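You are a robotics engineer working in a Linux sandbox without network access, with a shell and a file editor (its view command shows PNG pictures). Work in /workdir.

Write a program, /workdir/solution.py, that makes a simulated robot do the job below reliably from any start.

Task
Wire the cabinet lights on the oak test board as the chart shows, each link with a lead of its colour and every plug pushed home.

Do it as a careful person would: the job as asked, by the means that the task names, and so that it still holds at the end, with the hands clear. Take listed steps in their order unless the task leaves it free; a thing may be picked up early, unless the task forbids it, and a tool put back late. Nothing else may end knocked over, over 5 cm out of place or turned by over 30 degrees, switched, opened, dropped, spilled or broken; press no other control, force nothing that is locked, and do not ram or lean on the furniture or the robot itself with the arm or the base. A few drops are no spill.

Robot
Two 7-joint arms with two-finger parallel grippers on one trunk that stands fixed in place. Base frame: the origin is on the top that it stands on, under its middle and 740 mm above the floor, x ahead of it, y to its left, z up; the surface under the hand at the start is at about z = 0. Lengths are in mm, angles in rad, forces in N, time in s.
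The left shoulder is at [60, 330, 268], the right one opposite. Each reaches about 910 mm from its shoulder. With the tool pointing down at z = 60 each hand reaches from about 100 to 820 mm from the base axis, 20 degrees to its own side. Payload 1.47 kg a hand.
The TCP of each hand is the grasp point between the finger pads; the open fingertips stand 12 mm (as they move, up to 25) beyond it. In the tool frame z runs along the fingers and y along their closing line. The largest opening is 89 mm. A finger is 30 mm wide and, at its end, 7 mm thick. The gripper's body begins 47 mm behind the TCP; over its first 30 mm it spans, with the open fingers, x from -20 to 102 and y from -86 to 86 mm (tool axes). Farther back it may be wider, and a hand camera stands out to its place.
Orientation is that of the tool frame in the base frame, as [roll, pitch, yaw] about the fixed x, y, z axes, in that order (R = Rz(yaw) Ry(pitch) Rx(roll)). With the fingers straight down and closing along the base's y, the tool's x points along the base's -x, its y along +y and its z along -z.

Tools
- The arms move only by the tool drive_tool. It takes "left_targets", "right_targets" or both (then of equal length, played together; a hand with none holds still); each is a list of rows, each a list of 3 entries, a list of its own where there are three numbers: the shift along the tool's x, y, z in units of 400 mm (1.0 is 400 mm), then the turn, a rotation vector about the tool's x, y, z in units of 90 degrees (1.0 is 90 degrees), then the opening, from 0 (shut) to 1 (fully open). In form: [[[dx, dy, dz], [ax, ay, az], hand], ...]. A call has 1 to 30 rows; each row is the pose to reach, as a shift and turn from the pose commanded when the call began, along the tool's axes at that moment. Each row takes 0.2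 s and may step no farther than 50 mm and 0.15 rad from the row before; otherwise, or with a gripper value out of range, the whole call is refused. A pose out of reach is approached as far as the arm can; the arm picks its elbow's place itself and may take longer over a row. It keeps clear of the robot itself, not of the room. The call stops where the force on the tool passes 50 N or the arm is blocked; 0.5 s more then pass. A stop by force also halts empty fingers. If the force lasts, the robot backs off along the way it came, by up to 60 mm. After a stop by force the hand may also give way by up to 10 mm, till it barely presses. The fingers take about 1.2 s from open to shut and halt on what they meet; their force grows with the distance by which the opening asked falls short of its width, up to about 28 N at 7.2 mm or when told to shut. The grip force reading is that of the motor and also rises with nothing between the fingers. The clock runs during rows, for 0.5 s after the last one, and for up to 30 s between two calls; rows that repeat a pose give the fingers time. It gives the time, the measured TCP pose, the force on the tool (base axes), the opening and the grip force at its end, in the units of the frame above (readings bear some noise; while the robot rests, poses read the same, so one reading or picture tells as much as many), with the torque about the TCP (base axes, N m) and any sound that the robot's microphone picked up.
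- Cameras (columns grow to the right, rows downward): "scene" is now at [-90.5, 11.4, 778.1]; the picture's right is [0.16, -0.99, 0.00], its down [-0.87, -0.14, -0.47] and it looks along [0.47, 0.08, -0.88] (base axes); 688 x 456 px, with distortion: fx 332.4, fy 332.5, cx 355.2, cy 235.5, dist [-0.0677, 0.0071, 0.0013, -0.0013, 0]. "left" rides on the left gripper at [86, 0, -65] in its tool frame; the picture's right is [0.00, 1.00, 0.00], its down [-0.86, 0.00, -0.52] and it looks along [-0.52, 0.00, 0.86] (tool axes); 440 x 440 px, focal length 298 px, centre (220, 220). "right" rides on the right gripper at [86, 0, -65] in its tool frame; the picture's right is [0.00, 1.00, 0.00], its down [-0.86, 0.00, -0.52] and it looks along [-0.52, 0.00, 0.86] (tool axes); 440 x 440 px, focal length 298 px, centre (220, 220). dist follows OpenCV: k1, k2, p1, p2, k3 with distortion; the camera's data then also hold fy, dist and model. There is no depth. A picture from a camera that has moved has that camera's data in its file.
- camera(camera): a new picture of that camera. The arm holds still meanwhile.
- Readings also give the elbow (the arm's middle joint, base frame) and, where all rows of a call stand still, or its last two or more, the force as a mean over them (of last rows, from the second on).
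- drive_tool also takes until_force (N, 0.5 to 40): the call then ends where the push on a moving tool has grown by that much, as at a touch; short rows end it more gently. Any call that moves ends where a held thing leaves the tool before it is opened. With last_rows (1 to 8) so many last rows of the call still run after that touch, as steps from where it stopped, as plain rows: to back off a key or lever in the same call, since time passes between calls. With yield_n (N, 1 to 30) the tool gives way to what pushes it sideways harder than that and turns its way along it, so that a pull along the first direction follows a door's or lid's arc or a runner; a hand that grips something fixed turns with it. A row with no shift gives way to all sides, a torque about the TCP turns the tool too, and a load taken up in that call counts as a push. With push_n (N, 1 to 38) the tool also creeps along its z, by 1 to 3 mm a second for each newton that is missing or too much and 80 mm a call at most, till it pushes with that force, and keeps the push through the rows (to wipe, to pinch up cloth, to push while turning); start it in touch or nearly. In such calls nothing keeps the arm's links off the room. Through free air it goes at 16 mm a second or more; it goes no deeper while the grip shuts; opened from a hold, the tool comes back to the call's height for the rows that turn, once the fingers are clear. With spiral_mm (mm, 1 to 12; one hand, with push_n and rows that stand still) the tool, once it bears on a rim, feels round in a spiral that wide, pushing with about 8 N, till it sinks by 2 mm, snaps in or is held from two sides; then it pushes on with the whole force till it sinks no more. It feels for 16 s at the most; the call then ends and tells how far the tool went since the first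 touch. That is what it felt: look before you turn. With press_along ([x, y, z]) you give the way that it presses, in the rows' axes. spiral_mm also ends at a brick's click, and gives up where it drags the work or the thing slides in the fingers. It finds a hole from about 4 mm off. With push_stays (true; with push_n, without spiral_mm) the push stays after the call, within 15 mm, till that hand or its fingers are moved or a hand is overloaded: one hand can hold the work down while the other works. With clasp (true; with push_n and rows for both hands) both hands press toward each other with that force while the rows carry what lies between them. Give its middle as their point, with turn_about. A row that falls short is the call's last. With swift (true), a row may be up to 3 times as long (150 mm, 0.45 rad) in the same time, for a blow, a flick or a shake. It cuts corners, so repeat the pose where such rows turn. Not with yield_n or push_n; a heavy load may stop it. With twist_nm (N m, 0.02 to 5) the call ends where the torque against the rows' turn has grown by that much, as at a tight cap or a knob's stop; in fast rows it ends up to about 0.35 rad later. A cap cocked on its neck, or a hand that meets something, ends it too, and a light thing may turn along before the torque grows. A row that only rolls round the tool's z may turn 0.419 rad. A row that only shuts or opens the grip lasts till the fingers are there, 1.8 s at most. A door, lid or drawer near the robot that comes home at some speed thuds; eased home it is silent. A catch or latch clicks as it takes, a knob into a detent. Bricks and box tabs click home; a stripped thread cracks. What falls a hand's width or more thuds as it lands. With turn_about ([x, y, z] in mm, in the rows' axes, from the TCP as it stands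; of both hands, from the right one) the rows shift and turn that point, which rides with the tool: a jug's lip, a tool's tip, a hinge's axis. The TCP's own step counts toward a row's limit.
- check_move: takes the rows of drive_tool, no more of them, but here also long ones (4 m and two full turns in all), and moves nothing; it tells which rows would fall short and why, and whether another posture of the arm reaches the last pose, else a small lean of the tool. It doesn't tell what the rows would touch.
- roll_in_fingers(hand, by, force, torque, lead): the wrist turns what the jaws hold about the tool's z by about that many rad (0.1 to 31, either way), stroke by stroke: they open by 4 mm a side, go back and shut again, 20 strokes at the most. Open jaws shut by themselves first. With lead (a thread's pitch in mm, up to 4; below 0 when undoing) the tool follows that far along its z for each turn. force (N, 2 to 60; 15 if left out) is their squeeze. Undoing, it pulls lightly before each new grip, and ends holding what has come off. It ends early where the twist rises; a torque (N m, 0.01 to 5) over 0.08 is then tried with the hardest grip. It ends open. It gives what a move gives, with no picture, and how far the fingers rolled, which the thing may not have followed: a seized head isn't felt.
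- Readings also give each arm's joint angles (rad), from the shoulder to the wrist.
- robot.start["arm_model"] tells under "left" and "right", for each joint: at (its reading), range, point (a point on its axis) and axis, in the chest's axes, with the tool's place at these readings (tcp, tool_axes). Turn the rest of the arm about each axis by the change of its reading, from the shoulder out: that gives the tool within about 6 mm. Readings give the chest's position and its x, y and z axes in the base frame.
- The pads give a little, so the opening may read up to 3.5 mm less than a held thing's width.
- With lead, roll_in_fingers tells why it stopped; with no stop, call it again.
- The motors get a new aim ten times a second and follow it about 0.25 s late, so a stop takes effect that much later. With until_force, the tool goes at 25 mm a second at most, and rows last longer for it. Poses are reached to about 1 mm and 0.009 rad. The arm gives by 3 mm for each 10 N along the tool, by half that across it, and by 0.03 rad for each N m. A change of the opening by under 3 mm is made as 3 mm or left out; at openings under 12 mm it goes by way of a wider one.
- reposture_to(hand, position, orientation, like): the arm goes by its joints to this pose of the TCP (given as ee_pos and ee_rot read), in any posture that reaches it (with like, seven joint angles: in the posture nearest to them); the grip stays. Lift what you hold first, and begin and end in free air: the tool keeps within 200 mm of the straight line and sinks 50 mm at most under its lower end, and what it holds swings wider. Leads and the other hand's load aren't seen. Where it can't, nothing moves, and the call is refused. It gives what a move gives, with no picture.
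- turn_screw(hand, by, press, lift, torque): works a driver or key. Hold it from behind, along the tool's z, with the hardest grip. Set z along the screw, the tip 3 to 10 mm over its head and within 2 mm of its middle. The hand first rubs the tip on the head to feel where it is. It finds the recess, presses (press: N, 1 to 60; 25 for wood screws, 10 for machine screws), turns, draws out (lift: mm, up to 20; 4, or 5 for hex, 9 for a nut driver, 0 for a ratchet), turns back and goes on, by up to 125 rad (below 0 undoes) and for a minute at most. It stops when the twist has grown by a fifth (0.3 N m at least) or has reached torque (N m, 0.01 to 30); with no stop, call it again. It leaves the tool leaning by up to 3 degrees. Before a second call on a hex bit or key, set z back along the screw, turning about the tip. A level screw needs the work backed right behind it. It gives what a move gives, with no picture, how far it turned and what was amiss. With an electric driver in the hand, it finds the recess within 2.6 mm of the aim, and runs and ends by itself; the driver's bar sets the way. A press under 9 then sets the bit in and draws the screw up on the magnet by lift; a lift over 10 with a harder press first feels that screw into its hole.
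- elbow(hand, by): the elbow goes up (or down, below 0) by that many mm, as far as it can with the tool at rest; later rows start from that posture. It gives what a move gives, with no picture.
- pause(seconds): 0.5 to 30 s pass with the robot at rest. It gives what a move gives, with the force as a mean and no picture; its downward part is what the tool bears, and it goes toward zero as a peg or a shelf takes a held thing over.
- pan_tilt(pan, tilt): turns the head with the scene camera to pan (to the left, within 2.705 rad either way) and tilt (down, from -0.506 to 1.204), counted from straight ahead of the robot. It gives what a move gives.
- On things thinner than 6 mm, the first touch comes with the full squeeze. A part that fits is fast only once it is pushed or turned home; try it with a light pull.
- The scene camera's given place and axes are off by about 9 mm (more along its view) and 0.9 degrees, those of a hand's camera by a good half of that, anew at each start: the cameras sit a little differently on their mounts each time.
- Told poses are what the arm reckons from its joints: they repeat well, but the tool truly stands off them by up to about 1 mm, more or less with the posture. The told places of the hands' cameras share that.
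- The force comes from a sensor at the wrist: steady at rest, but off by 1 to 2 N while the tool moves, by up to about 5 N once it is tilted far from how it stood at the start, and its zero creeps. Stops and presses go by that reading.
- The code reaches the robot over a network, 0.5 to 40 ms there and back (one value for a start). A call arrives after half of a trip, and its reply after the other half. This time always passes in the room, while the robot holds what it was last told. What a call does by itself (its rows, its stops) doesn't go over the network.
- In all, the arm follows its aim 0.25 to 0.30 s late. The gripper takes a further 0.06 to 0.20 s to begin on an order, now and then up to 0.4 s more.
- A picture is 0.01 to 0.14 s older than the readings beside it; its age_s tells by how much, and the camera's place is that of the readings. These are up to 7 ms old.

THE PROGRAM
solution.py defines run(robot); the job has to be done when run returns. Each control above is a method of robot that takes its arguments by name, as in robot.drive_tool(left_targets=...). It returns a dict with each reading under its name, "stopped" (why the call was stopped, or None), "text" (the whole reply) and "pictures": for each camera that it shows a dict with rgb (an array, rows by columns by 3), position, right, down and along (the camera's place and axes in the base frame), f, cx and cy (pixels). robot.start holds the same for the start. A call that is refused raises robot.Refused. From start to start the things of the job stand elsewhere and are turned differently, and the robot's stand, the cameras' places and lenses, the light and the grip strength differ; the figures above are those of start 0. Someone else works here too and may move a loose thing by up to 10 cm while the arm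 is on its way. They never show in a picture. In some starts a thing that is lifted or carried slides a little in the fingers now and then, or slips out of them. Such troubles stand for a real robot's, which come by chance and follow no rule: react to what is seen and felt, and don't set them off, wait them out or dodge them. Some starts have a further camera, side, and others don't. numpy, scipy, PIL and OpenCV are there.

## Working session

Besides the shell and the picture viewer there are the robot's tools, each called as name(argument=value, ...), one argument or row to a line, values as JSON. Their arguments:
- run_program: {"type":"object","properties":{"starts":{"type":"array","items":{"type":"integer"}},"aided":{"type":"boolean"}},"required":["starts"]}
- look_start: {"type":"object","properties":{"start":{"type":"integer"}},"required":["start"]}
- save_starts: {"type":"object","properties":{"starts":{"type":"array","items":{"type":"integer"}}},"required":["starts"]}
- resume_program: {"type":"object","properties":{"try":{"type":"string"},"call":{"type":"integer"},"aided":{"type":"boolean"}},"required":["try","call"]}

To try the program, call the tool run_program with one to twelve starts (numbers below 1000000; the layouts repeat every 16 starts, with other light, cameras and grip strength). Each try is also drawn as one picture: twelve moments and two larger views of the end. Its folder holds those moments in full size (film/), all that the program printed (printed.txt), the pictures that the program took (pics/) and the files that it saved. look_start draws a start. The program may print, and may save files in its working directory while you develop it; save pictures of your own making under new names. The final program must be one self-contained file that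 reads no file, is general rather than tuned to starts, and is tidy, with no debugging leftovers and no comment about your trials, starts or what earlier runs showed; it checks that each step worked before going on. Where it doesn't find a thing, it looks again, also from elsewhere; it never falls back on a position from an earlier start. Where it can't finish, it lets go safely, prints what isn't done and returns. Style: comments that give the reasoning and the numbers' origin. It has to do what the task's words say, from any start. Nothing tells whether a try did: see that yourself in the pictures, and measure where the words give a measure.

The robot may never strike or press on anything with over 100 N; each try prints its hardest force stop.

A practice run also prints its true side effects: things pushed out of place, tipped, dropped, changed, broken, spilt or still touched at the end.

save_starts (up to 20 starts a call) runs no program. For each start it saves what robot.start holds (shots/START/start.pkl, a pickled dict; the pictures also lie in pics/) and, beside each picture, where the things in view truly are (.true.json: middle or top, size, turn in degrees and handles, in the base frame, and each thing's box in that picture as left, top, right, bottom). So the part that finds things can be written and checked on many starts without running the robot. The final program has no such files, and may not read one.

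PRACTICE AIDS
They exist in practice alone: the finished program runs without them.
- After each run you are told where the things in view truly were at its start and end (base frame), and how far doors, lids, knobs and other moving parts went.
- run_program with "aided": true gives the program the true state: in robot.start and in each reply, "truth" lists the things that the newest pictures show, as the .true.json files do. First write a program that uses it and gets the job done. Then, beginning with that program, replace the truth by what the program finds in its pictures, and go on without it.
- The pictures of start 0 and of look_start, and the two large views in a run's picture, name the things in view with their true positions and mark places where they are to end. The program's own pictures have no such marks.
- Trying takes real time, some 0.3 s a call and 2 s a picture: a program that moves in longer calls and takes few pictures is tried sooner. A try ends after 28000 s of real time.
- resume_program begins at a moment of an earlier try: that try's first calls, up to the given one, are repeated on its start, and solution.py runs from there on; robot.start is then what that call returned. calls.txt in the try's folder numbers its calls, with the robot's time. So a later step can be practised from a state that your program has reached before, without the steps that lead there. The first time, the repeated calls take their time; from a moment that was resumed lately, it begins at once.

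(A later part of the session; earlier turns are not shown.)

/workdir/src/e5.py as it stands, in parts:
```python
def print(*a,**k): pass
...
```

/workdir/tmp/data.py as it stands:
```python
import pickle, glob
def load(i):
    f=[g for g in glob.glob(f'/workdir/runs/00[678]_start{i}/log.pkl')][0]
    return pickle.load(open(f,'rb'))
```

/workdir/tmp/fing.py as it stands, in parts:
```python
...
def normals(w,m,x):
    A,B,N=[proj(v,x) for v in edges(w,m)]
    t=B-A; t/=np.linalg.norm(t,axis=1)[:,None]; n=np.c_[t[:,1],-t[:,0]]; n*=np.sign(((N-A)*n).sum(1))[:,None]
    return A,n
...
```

```bash
cd /workdir; cat > src/p1_base.py <<'EOF'
import itertools

import cv2
import numpy as np
from scipy.ndimage import gaussian_filter1d, map_coordinates, maximum_filter
from scipy.optimize import least_squares, minimize
from scipy.spatial.transform import Rotation

# ---------------------------------------------------------------------------
# The job and the things (lengths in mm, angles in rad, forces in N)
# ---------------------------------------------------------------------------

# The chart's rows: socket, colour of the lead, socket.
CHART = (
    ("SENSOR OUT", "yellow", "DIMMER SENSOR"),
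    ("DRIVER OUT", "red", "DIMMER IN"),
    ("DIMMER OUT", "red", "SPLITTER IN"),
    ("SPLITTER 1", "black", "HOB IN"),
    ("SPLITTER 2", "black", "SINK IN"),
    ("SPLITTER 3", "black", "WINDOW IN"),
)
COLOURS = ("yellow", "red", "black")

# The board's own frame: u leads from the modules' common front into them, v
# along the board to the left. These sizes were triangulated in close pictures.
SOCKET_V = {
    "SENSOR OUT": 365.0, "DRIVER OUT": 270.0, "DIMMER SENSOR": 175.0,
    "DIMMER IN": 130.0, "DIMMER OUT": 85.0, "HOB IN": 0.0, "SPLITTER IN": -84.0,
    "SPLITTER 1": -128.0, "SPLITTER 2": -172.0, "SPLITTER 3": -216.0,
    "WINDOW IN": -303.0, "SINK IN": -405.0,
}
SOCKET_Z = 36.0
MODULE_TOP = 62.0
MODULE_DEPTH = 56.0
BOARD_LIP = 5.0                   # the oak stands out so far before the modules

# A plug: tapered sleeve, round body, pin. Its place is the middle of its body.
BODY_RADIUS = 6.5
BODY_HALF = 14.0
SLEEVE_END = 24.0                 # the cord begins so far behind the middle
PIN_LENGTH = {"yellow": 14.0, "red": 10.0, "black": 14.0}
PIN_RADIUS = {"yellow": 1.75, "red": 2.75, "black": 1.75}
CORD_RADIUS = 2.0


# ---------------------------------------------------------------------------
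# Small geometry
# ---------------------------------------------------------------------------

def heading(yaw):
    """Level unit vectors along a yaw and to the left of it."""
    c, s = np.cos(yaw), np.sin(yaw)
    return np.array([c, s]), np.array([-s, c])


def wrap(angle):
    return (angle + np.pi) % (2 * np.pi) - np.pi


def at_height(xy, z):
    xy = np.asarray(xy, float)
    return np.concatenate([xy, np.broadcast_to(z, xy.shape[:-1])[..., None]], -1)


def tool_axes(yaw=0.0, tilt=0.0):
    """Fingers down, camera at the back; a tilt swings the fingertips forward."""
    return Rotation.from_euler("ZY", [yaw, np.pi - tilt]).as_matrix()


def fingertip(opening):
    """How far the fingertips stand beyond the TCP: they swing on 55 mm links."""
    return np.sqrt(55.0 ** 2 - (opening / 2 - 9.0) ** 2) - 30.0


def sample(image, uv):
    """Bilinear look-up at (column, row) positions; 0 outside the image."""
    return map_coordinates(image, [uv[..., 1], uv[..., 0]], order=1)


# ---------------------------------------------------------------------------
# The hand cameras
# ---------------------------------------------------------------------------

# The nominal mount in the tool frame, from the robot's description.
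MOUNT_PLACE = np.array([86.0, 0.0, -65.0])
MOUNT_AXES = (Rotation.from_euler("y", -0.5435).as_matrix()
              @ np.array([[0.0, -1, 0], [1, 0, 0], [0, 0, 1]]))

# Straight stretches of a finger's outline: from, to, outward, number of points.
# In tool axes, y counted from the pad's face and z from the fingertip.
FINGER_EDGES = (
    ((16.1, 3.0, -1.7), (16.1, 6.0, -1.7), (0, 0, 1), 4),
    ((16.1, 7.0, -4.5), (16.1, 7.0, -16.5), (0, 1, 0), 8),
    ((9.5, 0.2, -0.45), (-10.5, 0.2, -0.45), (0, -1, 0), 10),
    ((-14.5, 0.2, -7.5), (-14.5, 0.2, -35.5), (0, -1, 0), 12),
)
# Boxes that hold a finger and its links, in the same measure: x, y, z ranges.
FINGER_BOXES = (
    ((-17, 17), (-1, 8), (-45, 1)),
    ((-16, 16), (0, 14), (-50, -17)),
    ((-18, 18), (3, 26), (-75, -38)),
    ((-18, 18), (10, 60), (-75, -52)),
)


def on_finger(points, opening, side):
    return (points + [0, opening / 2, fingertip(opening)]) * [1, side, 1]


class View:
    """A picture with its camera's place and axes in some frame."""

    def __init__(self, rgb, place, axes, lens):
        self.rgb = np.asarray(rgb, np.float32)
        self.place, self.axes, self.lens = place, axes, lens
        self.free = np.ones(self.rgb.shape[:2], np.float32)   # 0 on the fingers

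    def project(self, points):
        f, cx, cy = self.lens
        q = (np.asarray(points, float) - self.place) @ self.axes
        return q[..., :2] / np.maximum(q[..., 2:], 1.0) * f + [cx - 0.5, cy - 0.5]

    def look_up(self, points):
        """Colours at a grid of points, and whether each is in free view."""
        uv = self.project(points).astype(np.float32)
        rgb = cv2.remap(self.rgb, uv, None, cv2.INTER_LINEAR, borderMode=cv2.BORDER_REPLICATE)
        return rgb, cv2.remap(self.free, uv, None, cv2.INTER_LINEAR) > 0.99

    def at_level(self, points, z):
        """Where the lines of sight through these points meet the height z."""
        way = np.asarray(points, float) - self.place
        return (self.place + way * (z - self.place[2]) / way[..., 2:])[..., :2]


def mount_pose(error):
    """The camera in the tool frame, given its shift and turn off the nominal."""
    return MOUNT_PLACE + error[:3], MOUNT_AXES @ Rotation.from_rotvec(error[3:6]).as_matrix()


def finger_outline(opening, error, lens):
    """Pixels along both fingers' outlines, with their outward normals."""
    points, ahead, outside = [], [], []
    for side, (a, b, out, count) in itertools.product((1, -1), FINGER_EDGES):
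        line = np.linspace(a, b, count)
        points.append(on_finger(line, opening, side))
        ahead.append(on_finger(line + 0.01 * np.subtract(b, a), opening, side))
        outside.append(on_finger(line + 0.1 * np.array(out), opening, side))
    view = View(np.zeros((1, 1, 3)), *mount_pose(error), lens)
    p, q, o = (view.project(np.vstack(v)) for v in (points, ahead, outside))
    normal = (q - p)[:, ::-1] * [1, -1]
    normal *= np.sign(((o - p) * normal).sum(1))[:, None]
    return p, normal / np.linalg.norm(normal, axis=1)[:, None]


def fit_mount(shots, lens):
    """Find how a hand camera really sits, from its black fingers' outlines.

    shots holds (rgb, opening) pairs. Gives the mount's error (shift, turn, and
    by how many pixels blur eats into the fingers) and the share of the outline
    that agrees with it.
    """
    shots = [(np.asarray(rgb, np.float32).max(2), opening) for rgb, opening in shots]

    # A shift of up to 20 mm first, by the brightness step across the outline.
    steps = np.arange(-20.0, 20.1)
    shifts = np.array(list(itertools.product(steps, steps, steps[::4]))) @ MOUNT_AXES.T
    contrast = np.zeros(len(shifts))
    for grey, opening in shots:
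        soft = cv2.GaussianBlur(np.minimum(grey, 90), (0, 0), 1.5)
        points = np.vstack([on_finger(np.linspace(a, b, n // 2), opening, side)
                            for side in (1, -1) for a, b, _, n in FINGER_EDGES])
        normal = finger_outline(opening, np.zeros(6), lens)[1][::2]
        uv = View(grey, MOUNT_PLACE, MOUNT_AXES, lens).project(points - shifts[:, None])
        contrast += (sample(soft, uv + 3 * normal) - sample(soft, uv - 3 * normal)).sum(1)
    error = np.r_[shifts[contrast.argmax()], np.zeros(4)]

    def misfit(e, seen):
        off = []
        for (_, opening), (edge, sharp) in zip(shots, seen):
            p, normal = finger_outline(opening, e, lens)
            off.append((((edge - p) * normal).sum(1) + e[6])[sharp])
        return np.concatenate(off + [e[:3] / 10, e[3:6] / 0.01, e[6:]])

    for reach in (6, 3, 2):
        across = np.arange(-reach - 4, reach + 4.1, 0.25)
        seen = []
        for grey, opening in shots:
            p, normal = finger_outline(opening, error, lens)
            profile = sample(grey, p[:, None] + normal[:, None] * across[:, None])
            rise = gaussian_filter1d(profile, 4, axis=1, order=1)
            rise = (rise * (np.roll(profile, 12, 1) < 70))[:, 16:-16]
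            seen.append((p + normal * across[16:-16][rise.argmax(1), None], rise.max(1) > 1.5))
        error = least_squares(misfit, error, args=(seen,), loss="soft_l1", f_scale=0.4).x
    agreeing = (np.abs(misfit(error, seen)[:-7]) < 1.0).sum()
    return error, agreeing / sum(len(edge) for edge, _ in seen)


def finger_mask(opening, error, lens, shape):
    """1 where the picture is free of the hand's own fingers."""
    free = np.ones(shape, np.float32)
    view = View(np.zeros((1, 1, 3)), *mount_pose(error), lens)
    for side, box in itertools.product((1, -1), FINGER_BOXES):
        corners = on_finger(np.array(list(itertools.product(*box)), float), opening, side)
        cv2.fillConvexPoly(free, cv2.convexHull(view.project(corners).round().astype(np.int32)), 0)
    return cv2.erode(free, np.ones((3, 3)))
EOF
cat > tmp/mk.py <<'EOF'
import sys; sys.path.insert(0,'/workdir/tmp')
from data import *
exec(open('/workdir/src/p1_base.py').read())
out={}
for i in range(16):
    L=load(i)
    for k,h in enumerate(('left','right')):
        p=L[1+k][2]; lens=(p['f'],p['cx'],p['cy'])
        e,q=fit_mount([(L[j+k][2]['rgb'],L[j+k][3][h+'_opening']) for j in(1,3,5)],lens)
        st,p=L[5+k][3],L[5+k][2]; R=Rotation.from_euler('xyz',st[h+'_ee_rot']).as_matrix()
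        c,A=mount_pose(e); Rc=np.stack([p['right'],p['down'],p['along']],1)
        dc=Rc.T@(st[h+'_ee_pos']+R@c-p['position']); dR=MOUNT_AXES.T@A
        if i<4 or q<0.8: print(i,h,e[:3].round(1),np.degrees(e[3:6]).round(2),e[6].round(2),round(q,2))
        for j in range(1+k,15,2):
            p=L[j][2]; Rc=np.stack([p['right'],p['down'],p['along']],1)
            out[i,j]=dict(rgb=p['rgb'],place=p['position']+Rc@dc,axes=Rc@dR,lens=lens,free=finger_mask(L[j][3][h+'_opening'],e,lens,(440,440))>0,truth=L[j][3].get('truth'))
pickle.dump(out,open('/workdir/tmp/views.pkl','wb'))
print(np.allclose(tool_axes(0.3,0.2),Rotation.from_euler('z',0.3).as_matrix()@Rotation.from_euler('y',-0.2).as_matrix()@np.diag([-1,1,-1])),MOUNT_AXES.round(3))
EOF
time python3 tmp/mk.py
cat > tmp/vw.py <<'EOF'
import pickle,glob
for f in sorted(glob.glob('/workdir/src/p[1-4]_*.py')): exec(open(f).read())
VS=pickle.load(open('/workdir/tmp/views.pkl','rb'))
def getview(i,j):
    d=VS[i,j]; v=View(d['rgb'],d['place'],d['axes'],d['lens']); v.free=d['free'].astype(np.float32); v.truth=d['truth']; return v
def save(n,im): cv2.imwrite('/workdir/tmp/'+n+'.png',np.clip(im,0,255).astype(np.uint8)[...,::-1] if im.ndim==3 else np.clip(im,0,255).astype(np.uint8))
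EOF
cat > tmp/v.py <<'EOF'
exec(open('/workdir/tmp/vw.py').read())
ims=[]
for j in (1,3,5):
    v=getview(13,j); ims.append((255*(v.rgb/255)**0.5)*(0.6+0.4*v.free[...,None]))
top=np.hstack(ims)[220:]
# plug close-ups in plug frame
v=getview(1,11); print(v.truth[0] if isinstance(v.truth,list) else list(v.truth))
row=[]
for i,j in ((1,11),(1,13),(1,12)):
    v=getview(i,j)
    P=[t for t in v.truth if 'plug' in t['name']]
    t=min(P,key=lambda t:np.linalg.norm(np.array(t['centre'][:2])-v.place[:2]))
    a,b=heading(np.radians(t['yaw']+90)); g=np.mgrid[-18:18:1/6,-40:33.3:1/6]
    im,ok=v.look_up(at_height(np.array(t['centre'][:2])+g[1][...,None]*a+g[0][...,None]*b,6.5)); im=im[:,:440].copy()
    for m in range(-30,31,10): im[:25,int((m+40)*6)]=(0,0,255)
    im[108,::6]=(0,255,255); row.append(im); print(t['name'],t['centre'],v.place.round())
save('a',np.vstack([top,np.hstack(row)]))
EOF
python3 tmp/v.py
```

```text
0 left [-1.3 -3.4  8.3] [ 0.37 -0.67 -0.07] -0.13 0.92
0 right [-2.5  1.3  4.4] [ 0.23 -0.05 -0.06] 0.27 0.98
1 left [-0.8 -0.8  3.2] [-0.19  0.33  0.2 ] -0.06 0.94
1 right [ 2.  -0.6 -2.6] [-0.2  -0.18 -0.16] -0.1 0.95
2 left [-1.4 -0.5  4.1] [ 0.52 -0.64  0.37] 0.32 0.97
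2 right [2.3 1.8 4.7] [0.18 0.27 0.26] 0.13 0.89
3 left [-6.8 -1.4  4.2] [0.19 0.17 0.12] -0.03 0.89
3 right [-2.6 -2.7  3.5] [ 0.17 -0.65  0.22] -0.17 0.89
True [[ 0.    -0.856 -0.517]
 [ 1.     0.     0.   ]
 [ 0.    -0.517  0.856]]
{'name': 'yellow lead', 'centre': [284.0, 321.0, 3.0], 'corners': [[347.0, 242.0, 7.0], [380.0, 292.0, 7.0], [234.0, 381.0, 2.0], [213.0, 340.0, 2.0]], 'top_z': 7.0}
yellow plug [367.0, 229.0, 7.0] [377. 228. 158.]
red plug [355.0, 55.0, 7.0] [377.  79. 159.]
black plug [391.0, -215.0, 6.0] [ 372. -200.  164.]
real	0m14.079s
user	0m13.075s
sys	0m1.081s
```

View /workdir/tmp/a.png

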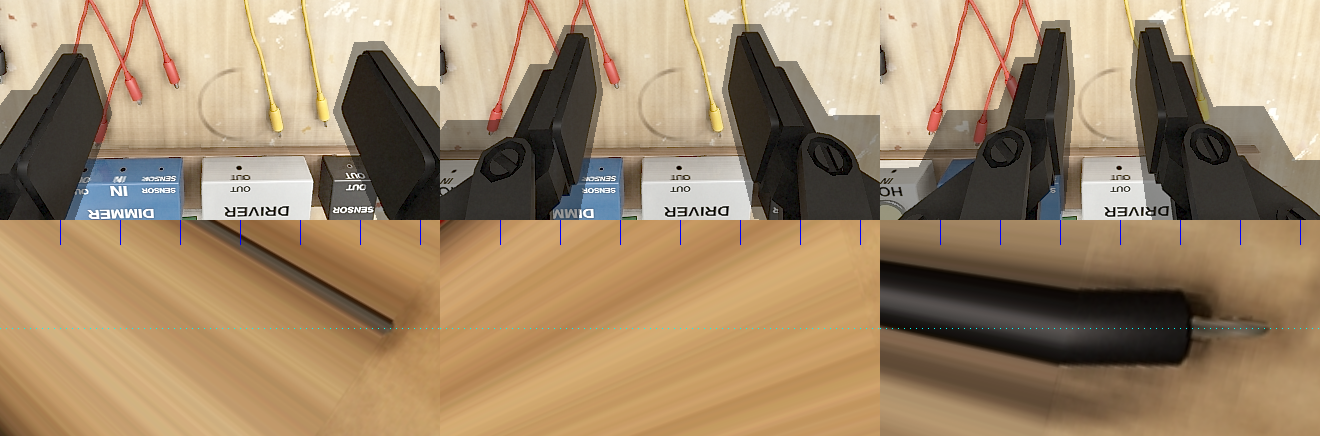

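```bash
cd /workdir; cat > tmp/v.py <<'EOF'
exec(open('/workdir/tmp/vw.py').read())
rows=[]
for col in ('yellow','red','black'):
    C=[]
    for (i,j),d in VS.items():
        if j<9 or not d['truth']: continue
        for t in d['truth']:
            if t['name']==col+' plug' and t['tilt']==90: C.append((np.linalg.norm(np.array(t['centre'][:2])-d['place'][:2]-[45,0]),i,j,t))
    C.sort(key=lambda c:c[0]); row=[]
    for _,i,j,t in C[:3]:
        v=getview(i,j)
        a,b=heading(np.radians(t['yaw']+90)); g=np.mgrid[-15:15:1/6,-40:33.3:1/6]
        im,ok=v.look_up(at_height(np.array(t['centre'][:2])+g[1][...,None]*a+g[0][...,None]*b,6.5)); im=im[:,:440].copy()
        for m in range(-30,31,10): im[:25,int((m+40)*6)]=(0,0,255)
        im[90,::6]=(0,255,255); row.append(im); print(i,j,t['name'],t['centre'],v.place.round())
    rows.append(np.hstack(row))
save('a',np.vstack(rows))
EOF
python3 tmp/v.py
```

```text
3 11 yellow plug [435.0, 214.0, 7.0] [384. 229. 158.]
7 9 yellow plug [411.0, 396.0, 7.0] [369. 379. 160.]
10 11 yellow plug [445.0, 240.0, 7.0] [380. 232. 154.]
1 10 red plug [420.0, -56.0, 7.0] [372. -61. 163.]
9 10 red plug [416.0, -52.0, 7.0] [378. -64. 162.]
10 13 red plug [436.0, 69.0, 7.0] [381.  81. 153.]
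15 10 black plug [417.0, -60.0, 6.0] [384. -57. 158.]
4 10 black plug [412.0, -76.0, 7.0] [372. -62. 168.]
3 14 black plug [412.0, -329.0, 7.0] [ 378. -343.  158.]
```

View /workdir/tmp/a.png

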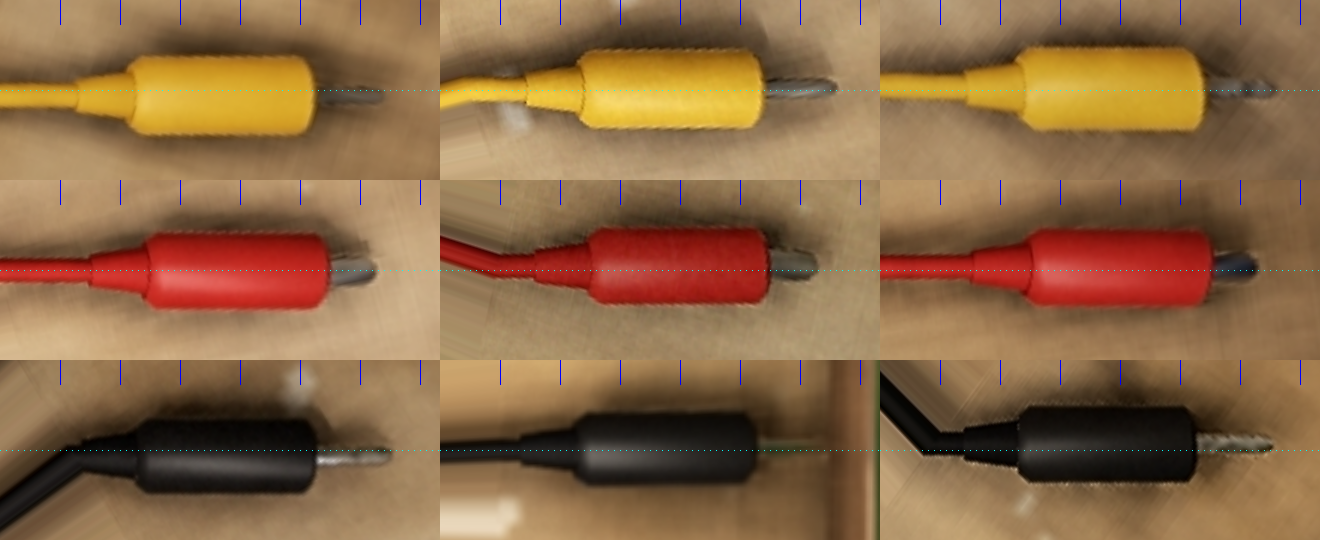

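```bash
cd /workdir; cat > tmp/v.py <<'EOF'
exec(open('/workdir/tmp/vw.py').read())
rows=[]
for js,v0 in (((9,11,13),410),((10,12,14),10)):
  for mode in ('top','front'):
    k=3.5
    a,b=np.meshgrid(v0-np.arange(0,460,1/k),np.arange(70,-12,-1/k) if mode=='top' else np.arange(70,0,-1/k))
    P=np.stack([489.5+b,36+a,np.full_like(a,62)],-1) if mode=='top' else np.stack([np.full_like(a,489.5),36+a,b],-1)
    out=np.zeros(P.shape,np.float32); best=np.full(a.shape,1e9)
    for j in js:
        v=getview(0,j); im,ok=v.look_up(P); d=abs(P[...,1]-v.place[1])+1e4*~ok; m=d<best; out[m]=im[m]; best[m]=d[m]
    for t in range(v0,v0-460,-10):
        c=int((v0-t)*k); out[-(14 if t%50==0 else 6):,c]=(0,255,255)
        if t%50==0: cv2.putText(out,str(t),(c+2,out.shape[0]-10),0,0.5,(0,255,255))
    for t in range(0,70,10): out[int((70-t)*k)-1,:10]=(255,0,255)
    rows.append(out)
save('a',np.vstack(rows))
EOF
python3 tmp/v.py
```

```text
(no output)
```

View /workdir/tmp/a.png

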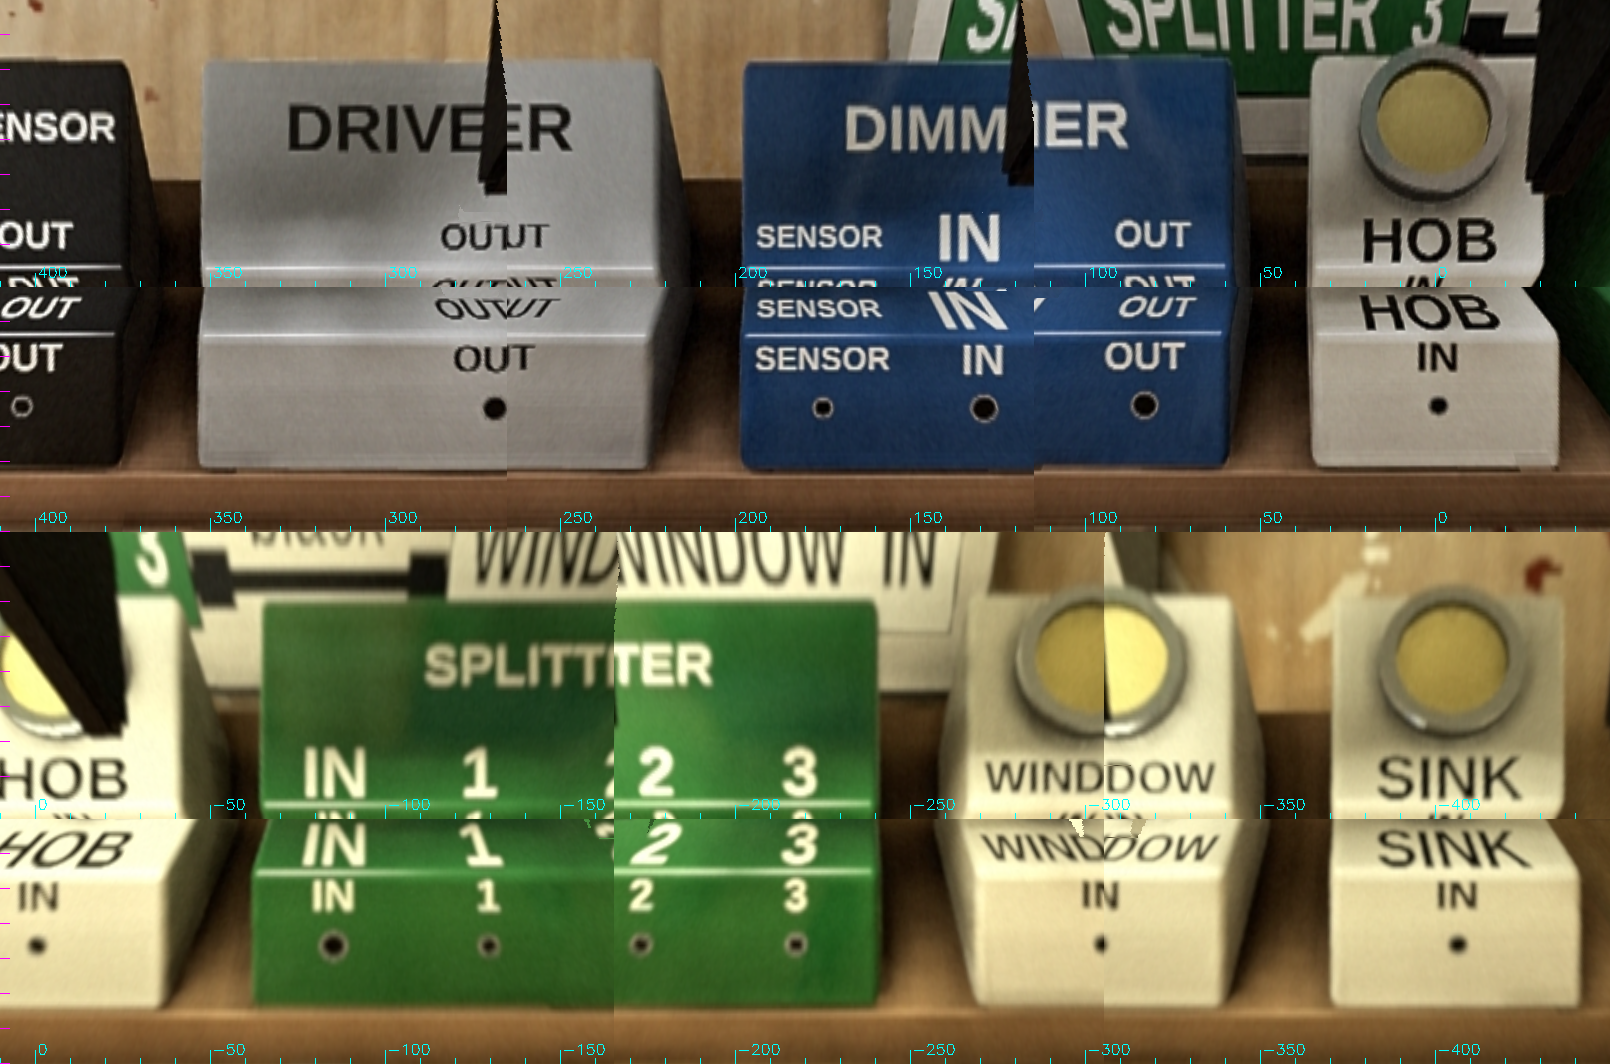

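```bash
cd /workdir; python3 - <<'EOF'
s=open('src/p1_base.py').read()
a=s.index('SOCKET_V = {'); b=s.index('# A plug: tapered')
s=s[:a]+'''SOCKET_V = {
    "SENSOR OUT": 404.0, "DRIVER OUT": 269.0, "DIMMER SENSOR": 175.0,
    "DIMMER IN": 129.0, "DIMMER OUT": 83.0, "HOB IN": 0.0, "SPLITTER IN": -85.0,
    "SPLITTER 1": -129.0, "SPLITTER 2": -173.0, "SPLITTER 3": -217.0,
    "WINDOW IN": -304.0, "SINK IN": -405.0,
}
SOCKET_COLOUR = {name: colour for a, colour, b in CHART for name in (a, b)}
SOCKET_Z = 36.0
DIMMER_V, SPLITTER_V, BOARD_V = (60.0, 198.0), (-242.0, -62.0), (-455.0, 448.0)
BOARD_TOP, MODULE_TOP, MODULE_DEPTH = 18.0, 58.0, 64.0
BOARD_LIP = 4.0                   # the oak stands out so far before the modules

'''+s[b:]
open('src/p1_base.py','w').write(s)
EOF
cat > src/p2_board.py <<'EOF'


# ---------------------------------------------------------------------------
# Finding the board and its sockets
# ---------------------------------------------------------------------------

class Board:
    """The board's place: the origin of its frame in the base frame, and its yaw."""

    def __init__(self, origin, yaw):
        self.origin, self.yaw = np.asarray(origin, float), float(yaw)
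        self.into, self.along = heading(self.yaw)

    def point(self, u, v):
        return self.origin + np.multiply.outer(u, self.into) + np.multiply.outer(v, self.along)

    def uv(self, xy):
        offset = np.asarray(xy)[..., :2] - self.origin
        return offset @ self.into, offset @ self.along

    def socket(self, name):
        return self.point(0.0, SOCKET_V[name])

    def covers(self, xy, margin=0.0):
        """Whether points lie on the board or behind it."""
        u, v = self.uv(xy)
        return (u > -BOARD_LIP - margin) & (v > BOARD_V[0] - margin) & (v < BOARD_V[1] + margin)


def find_board(views):
    """Place the board by its blue dimmer and green splitter; None if not seen.

    The chart shows the same colours, but never as two such blocks in a row
    with bare oak before them.
    """
    probes = []
    for view in views:
        r, g, b = np.moveaxis(cv2.GaussianBlur(view.rgb, (0, 0), 1.5), 2, 0)
        light = r + g + b + 30
        blue = np.clip((b - r) / light / 0.12, 0, 1) * (b > g)
        green = np.clip((g - np.maximum(r, b)) / light / 0.08, 0, 1)
        for tint, (v0, v1) in ((blue, DIMMER_V), (green, SPLITTER_V)):
            run = np.linspace(v0 + 5, v1 - 5, 10)
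            inside = ([(u, v, MODULE_TOP) for u in (6, 25, MODULE_DEPTH - 5) for v in run]
                      + [(0, v, BOARD_TOP + 8) for v in run])
            outside = ([(u, v, z) for u, z in ((-BOARD_LIP, 8), (-25, 0)) for v in run]
                       + [(u, v, MODULE_TOP) for u in (5, 20, 35, 50) for v in (v0 - 9, v1 + 9)]
                       + [(0, v, z) for z in (28, 38, 48) for v in (v0 - 6, v1 + 6)])
            probes.append((view, tint * view.free, np.array(inside), np.array(outside)))

    def fit(origins, yaw):
        """The share of the two blocks that is seen in its colour, 0 to 1."""
        into, along = heading(yaw)
        shares = []
        for view, tint, *groups in probes:
            within, around = (
                sample(tint, view.project(at_height(
                    origins[:, None] + g[:, :1] * into + g[:, 1:2] * along, g[:, 2]))).mean(1)
                for g in groups)
            shares.append(within - around)
        return np.reshape(shares, (len(views), 2, -1)).max(0).mean(0)

    origins = np.array(list(itertools.product(np.arange(380.0, 660, 9), np.arange(-260.0, 260, 9))))
    tries = [(fit(origins, yaw), yaw) for yaw in np.arange(-0.3, 0.31, 0.05)]
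    shares, yaw = max(tries, key=lambda t: t[0].max())
    first = np.r_[origins[shares.argmax()], yaw * 200]
    best = minimize(lambda p: -fit(p[None, :2], p[2] / 200)[0], first, method="Nelder-Mead",
                    options={"initial_simplex": first + np.vstack([np.zeros(3), 5 * np.eye(3)])})
    return Board(best.x[:2], best.x[2] / 200) if -best.fun > 0.5 else None


def find_socket(view, board, name, reach):
    """A socket's place on the table's plan, sought within reach of the board's.

    It shows as a black hole with something lighter all round it: its metal rim.
    """
    step, hole = 0.25, PIN_RADIUS[SOCKET_COLOUR[name]]
    half = int((reach + 5) / step)
    dz, dv = np.mgrid[-half:half + 1, -half:half + 1] * step
    face = at_height(board.point(0 * dv, SOCKET_V[name] + dv), SOCKET_Z + dz)
    rgb, free = view.look_up(face)
    grey = np.sqrt(rgb.mean(2) + 4)
    ky, kx = np.mgrid[-18:19, -18:19] * step
    radius, sector = np.hypot(kx, ky), np.floor(np.arctan2(ky, kx) / (np.pi / 3)) % 6

    def mean_over(mask):
        return cv2.filter2D(grey, -1, (mask / mask.sum()).astype(np.float32))

    rim = np.array([mean_over((np.abs(radius - hole - 0.8) < 0.4) & (sector == k)) for k in range(6)])
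    score = (rim.min(0) + rim.mean(0)) / 2 - mean_over(radius < hole - 0.3)
    usable = (np.hypot(dv, dz) <= reach) & (cv2.erode(free.astype(np.uint8), np.ones((37, 37))) > 0)
    score = np.where(usable, score, 0)
    peak = np.unravel_index(score.argmax(), score.shape)
    off_peak = np.hypot(dv - dv[peak], dz - dz[peak])
    if score[peak] < 0.35 or not usable[off_peak < 1.0].all():
        return None
    weight = np.maximum(score - 0.7 * score[peak], 0) * (off_peak < 2.5)
    return view.at_level(np.average(face.reshape(-1, 3), 0, weight.ravel()), SOCKET_Z)


def fit_board(board, sightings):
    """The board's place that suits (socket, place) sightings best, and each one's miss."""
    v = np.array([SOCKET_V[name] for name, _ in sightings])
    seen = np.array([place for _, place in sightings])

    def miss(p):
        return (Board(p[:2], p[2]).point(0 * v, v) - seen).ravel()

    p = least_squares(miss, np.r_[board.origin, board.yaw], loss="cauchy", f_scale=1.5).x
    return Board(p[:2], p[2]), np.hypot(*miss(p).reshape(-1, 2).T)
EOF
cat > tmp/t2.py <<'EOF'
exec(open('/workdir/tmp/vw.py').read())
import time
D={n:[] for n in SOCKET_V}; B={}
for i in range(16):
    t=time.time()
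    b0=b=find_board([getview(i,7),getview(i,8)]); t=time.time()-t
    for reach in (8,3):
        S=[];exp=0
        for j in range(9,15):
            v=getview(i,j)
            for n in SOCKET_V:
                if abs(b.socket(n)[1]-v.place[1])<85:
                    exp+=1
                    p=find_socket(v,b,n,reach)
                    if p is not None: S.append((n,p))
        b,miss=fit_board(b,S)
    B[i]=(b.origin,b.yaw)
    for (n,p),m in zip(S,miss): u,v=b.uv(p); D[n].append((u,v))
    print(i,b.origin.round(1),round(np.degrees(b.yaw),2),'coarse err',(b0.origin-b.origin).round(1),round(np.degrees(b0.yaw-b.yaw),2),len(S),exp,'miss',np.median(miss).round(2),miss.max().round(2),'t %.1f'%t)
for n,d in D.items(): print(n,len(d),np.mean(d,0).round(2),np.std(d,0).round(2))
pickle.dump(B,open('/workdir/tmp/boards.pkl','wb'))
EOF
python3 tmp/t2.py
```

```text
0 [488.6  35.7] -0.15 coarse err [0.4 0. ] 0.07 15 15 miss 0.5 1.35 t 0.6
1 [488.2 -64.5] -0.25 coarse err [0.7 2.5] 0.12 13 13 miss 0.58 1.42 t 0.6
2 [487.8 -64.2] -0.09 coarse err [2.3 2.1] -0.11 13 13 miss 0.5 1.37 t 0.6
3 [ 487.7 -114.1] 1799.99 coarse err [3.7 6.2] -1800.23 12 13 miss 0.61 1.64 t 0.6
4 [438.7  35. ] -0.05 coarse err [2.2 2.2] 0.12 13 16 miss 0.29 0.64 t 0.6
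5 [489.4  35.9] -0.03 coarse err [3.3 3.1] -0.13 16 16 miss 0.23 1.09 t 0.6
6 [488.  -13.9] -0.13 coarse err [1.5 1.7] 0.11 14 14 miss 0.47 1.32 t 0.6
7 [488.9  85.5] -0.25 coarse err [1.3 0.9] -0.19 13 13 miss 0.65 1.24 t 0.7
8 [438.   35.8] 0.09 coarse err [1.2 2.6] 0.3 13 15 miss 0.56 1.07 t 0.7
9 [487.2 -64.6] -0.05 coarse err [1.5 2.6] 0.12 13 13 miss 0.69 1.66 t 0.7
10 [488.1 -64.2] -0.19 coarse err [1.3 2.9] 0.54 13 13 miss 0.32 0.92 t 0.7Traceback (most recent call last):
  File "/workdir/tmp/t2.py", line 16, in <module>
    b,miss=fit_board(b,S)
           ~~~~~~~~~^^^^^
  File "<string>", line 109, in fit_board
    return func(*args, **kwargs)
    vector_fun = VectorFunction(
        fun_wrapped,
    ...<6 lines>...
        workers=workers
    )
    self._update_fun()
    ~~~~~~~~~~~~~~~~^^
    self.f = self.fun_wrapped(xp_copy(self.x))
             ~~~~~~~~~~~~~~~~^^^^^^^^^^^^^^^^^
    return np.atleast_1d(self.fun(x))
                         ~~~~~~~~^^^
    return self.f(x, *self.args, **self.kwargs)
           ~~~~~~^^^^^^^^^^^^^^^^^^^^^^^^^^^^^^
  File "<string>", line 107, in miss
ValueError: operands could not be broadcast together with shapes (0,2) (0,) 
```

```bash
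cd /workdir; sed -i 's/p = least_squares(miss, np.r_\[board.origin, board.yaw\], loss="cauchy", f_scale=1.5).x/p = least_squares(miss, np.r_[board.origin, board.yaw], x_scale=[1, 1, 0.003],\n                      loss="soft_l1", f_scale=1.0).x/' src/p2_board.py
cat > tmp/v.py <<'EOF'
exec(open('/workdir/tmp/vw.py').read())
b=find_board([getview(11,7),getview(11,8)]); print(b and (b.origin,b.yaw))
save('a',np.hstack([getview(11,j).rgb for j in (7,8,11)]))
EOF
python3 tmp/v.py
```

```text
(array([433.13053876, -64.60509257]), -0.005888909698464867)
```

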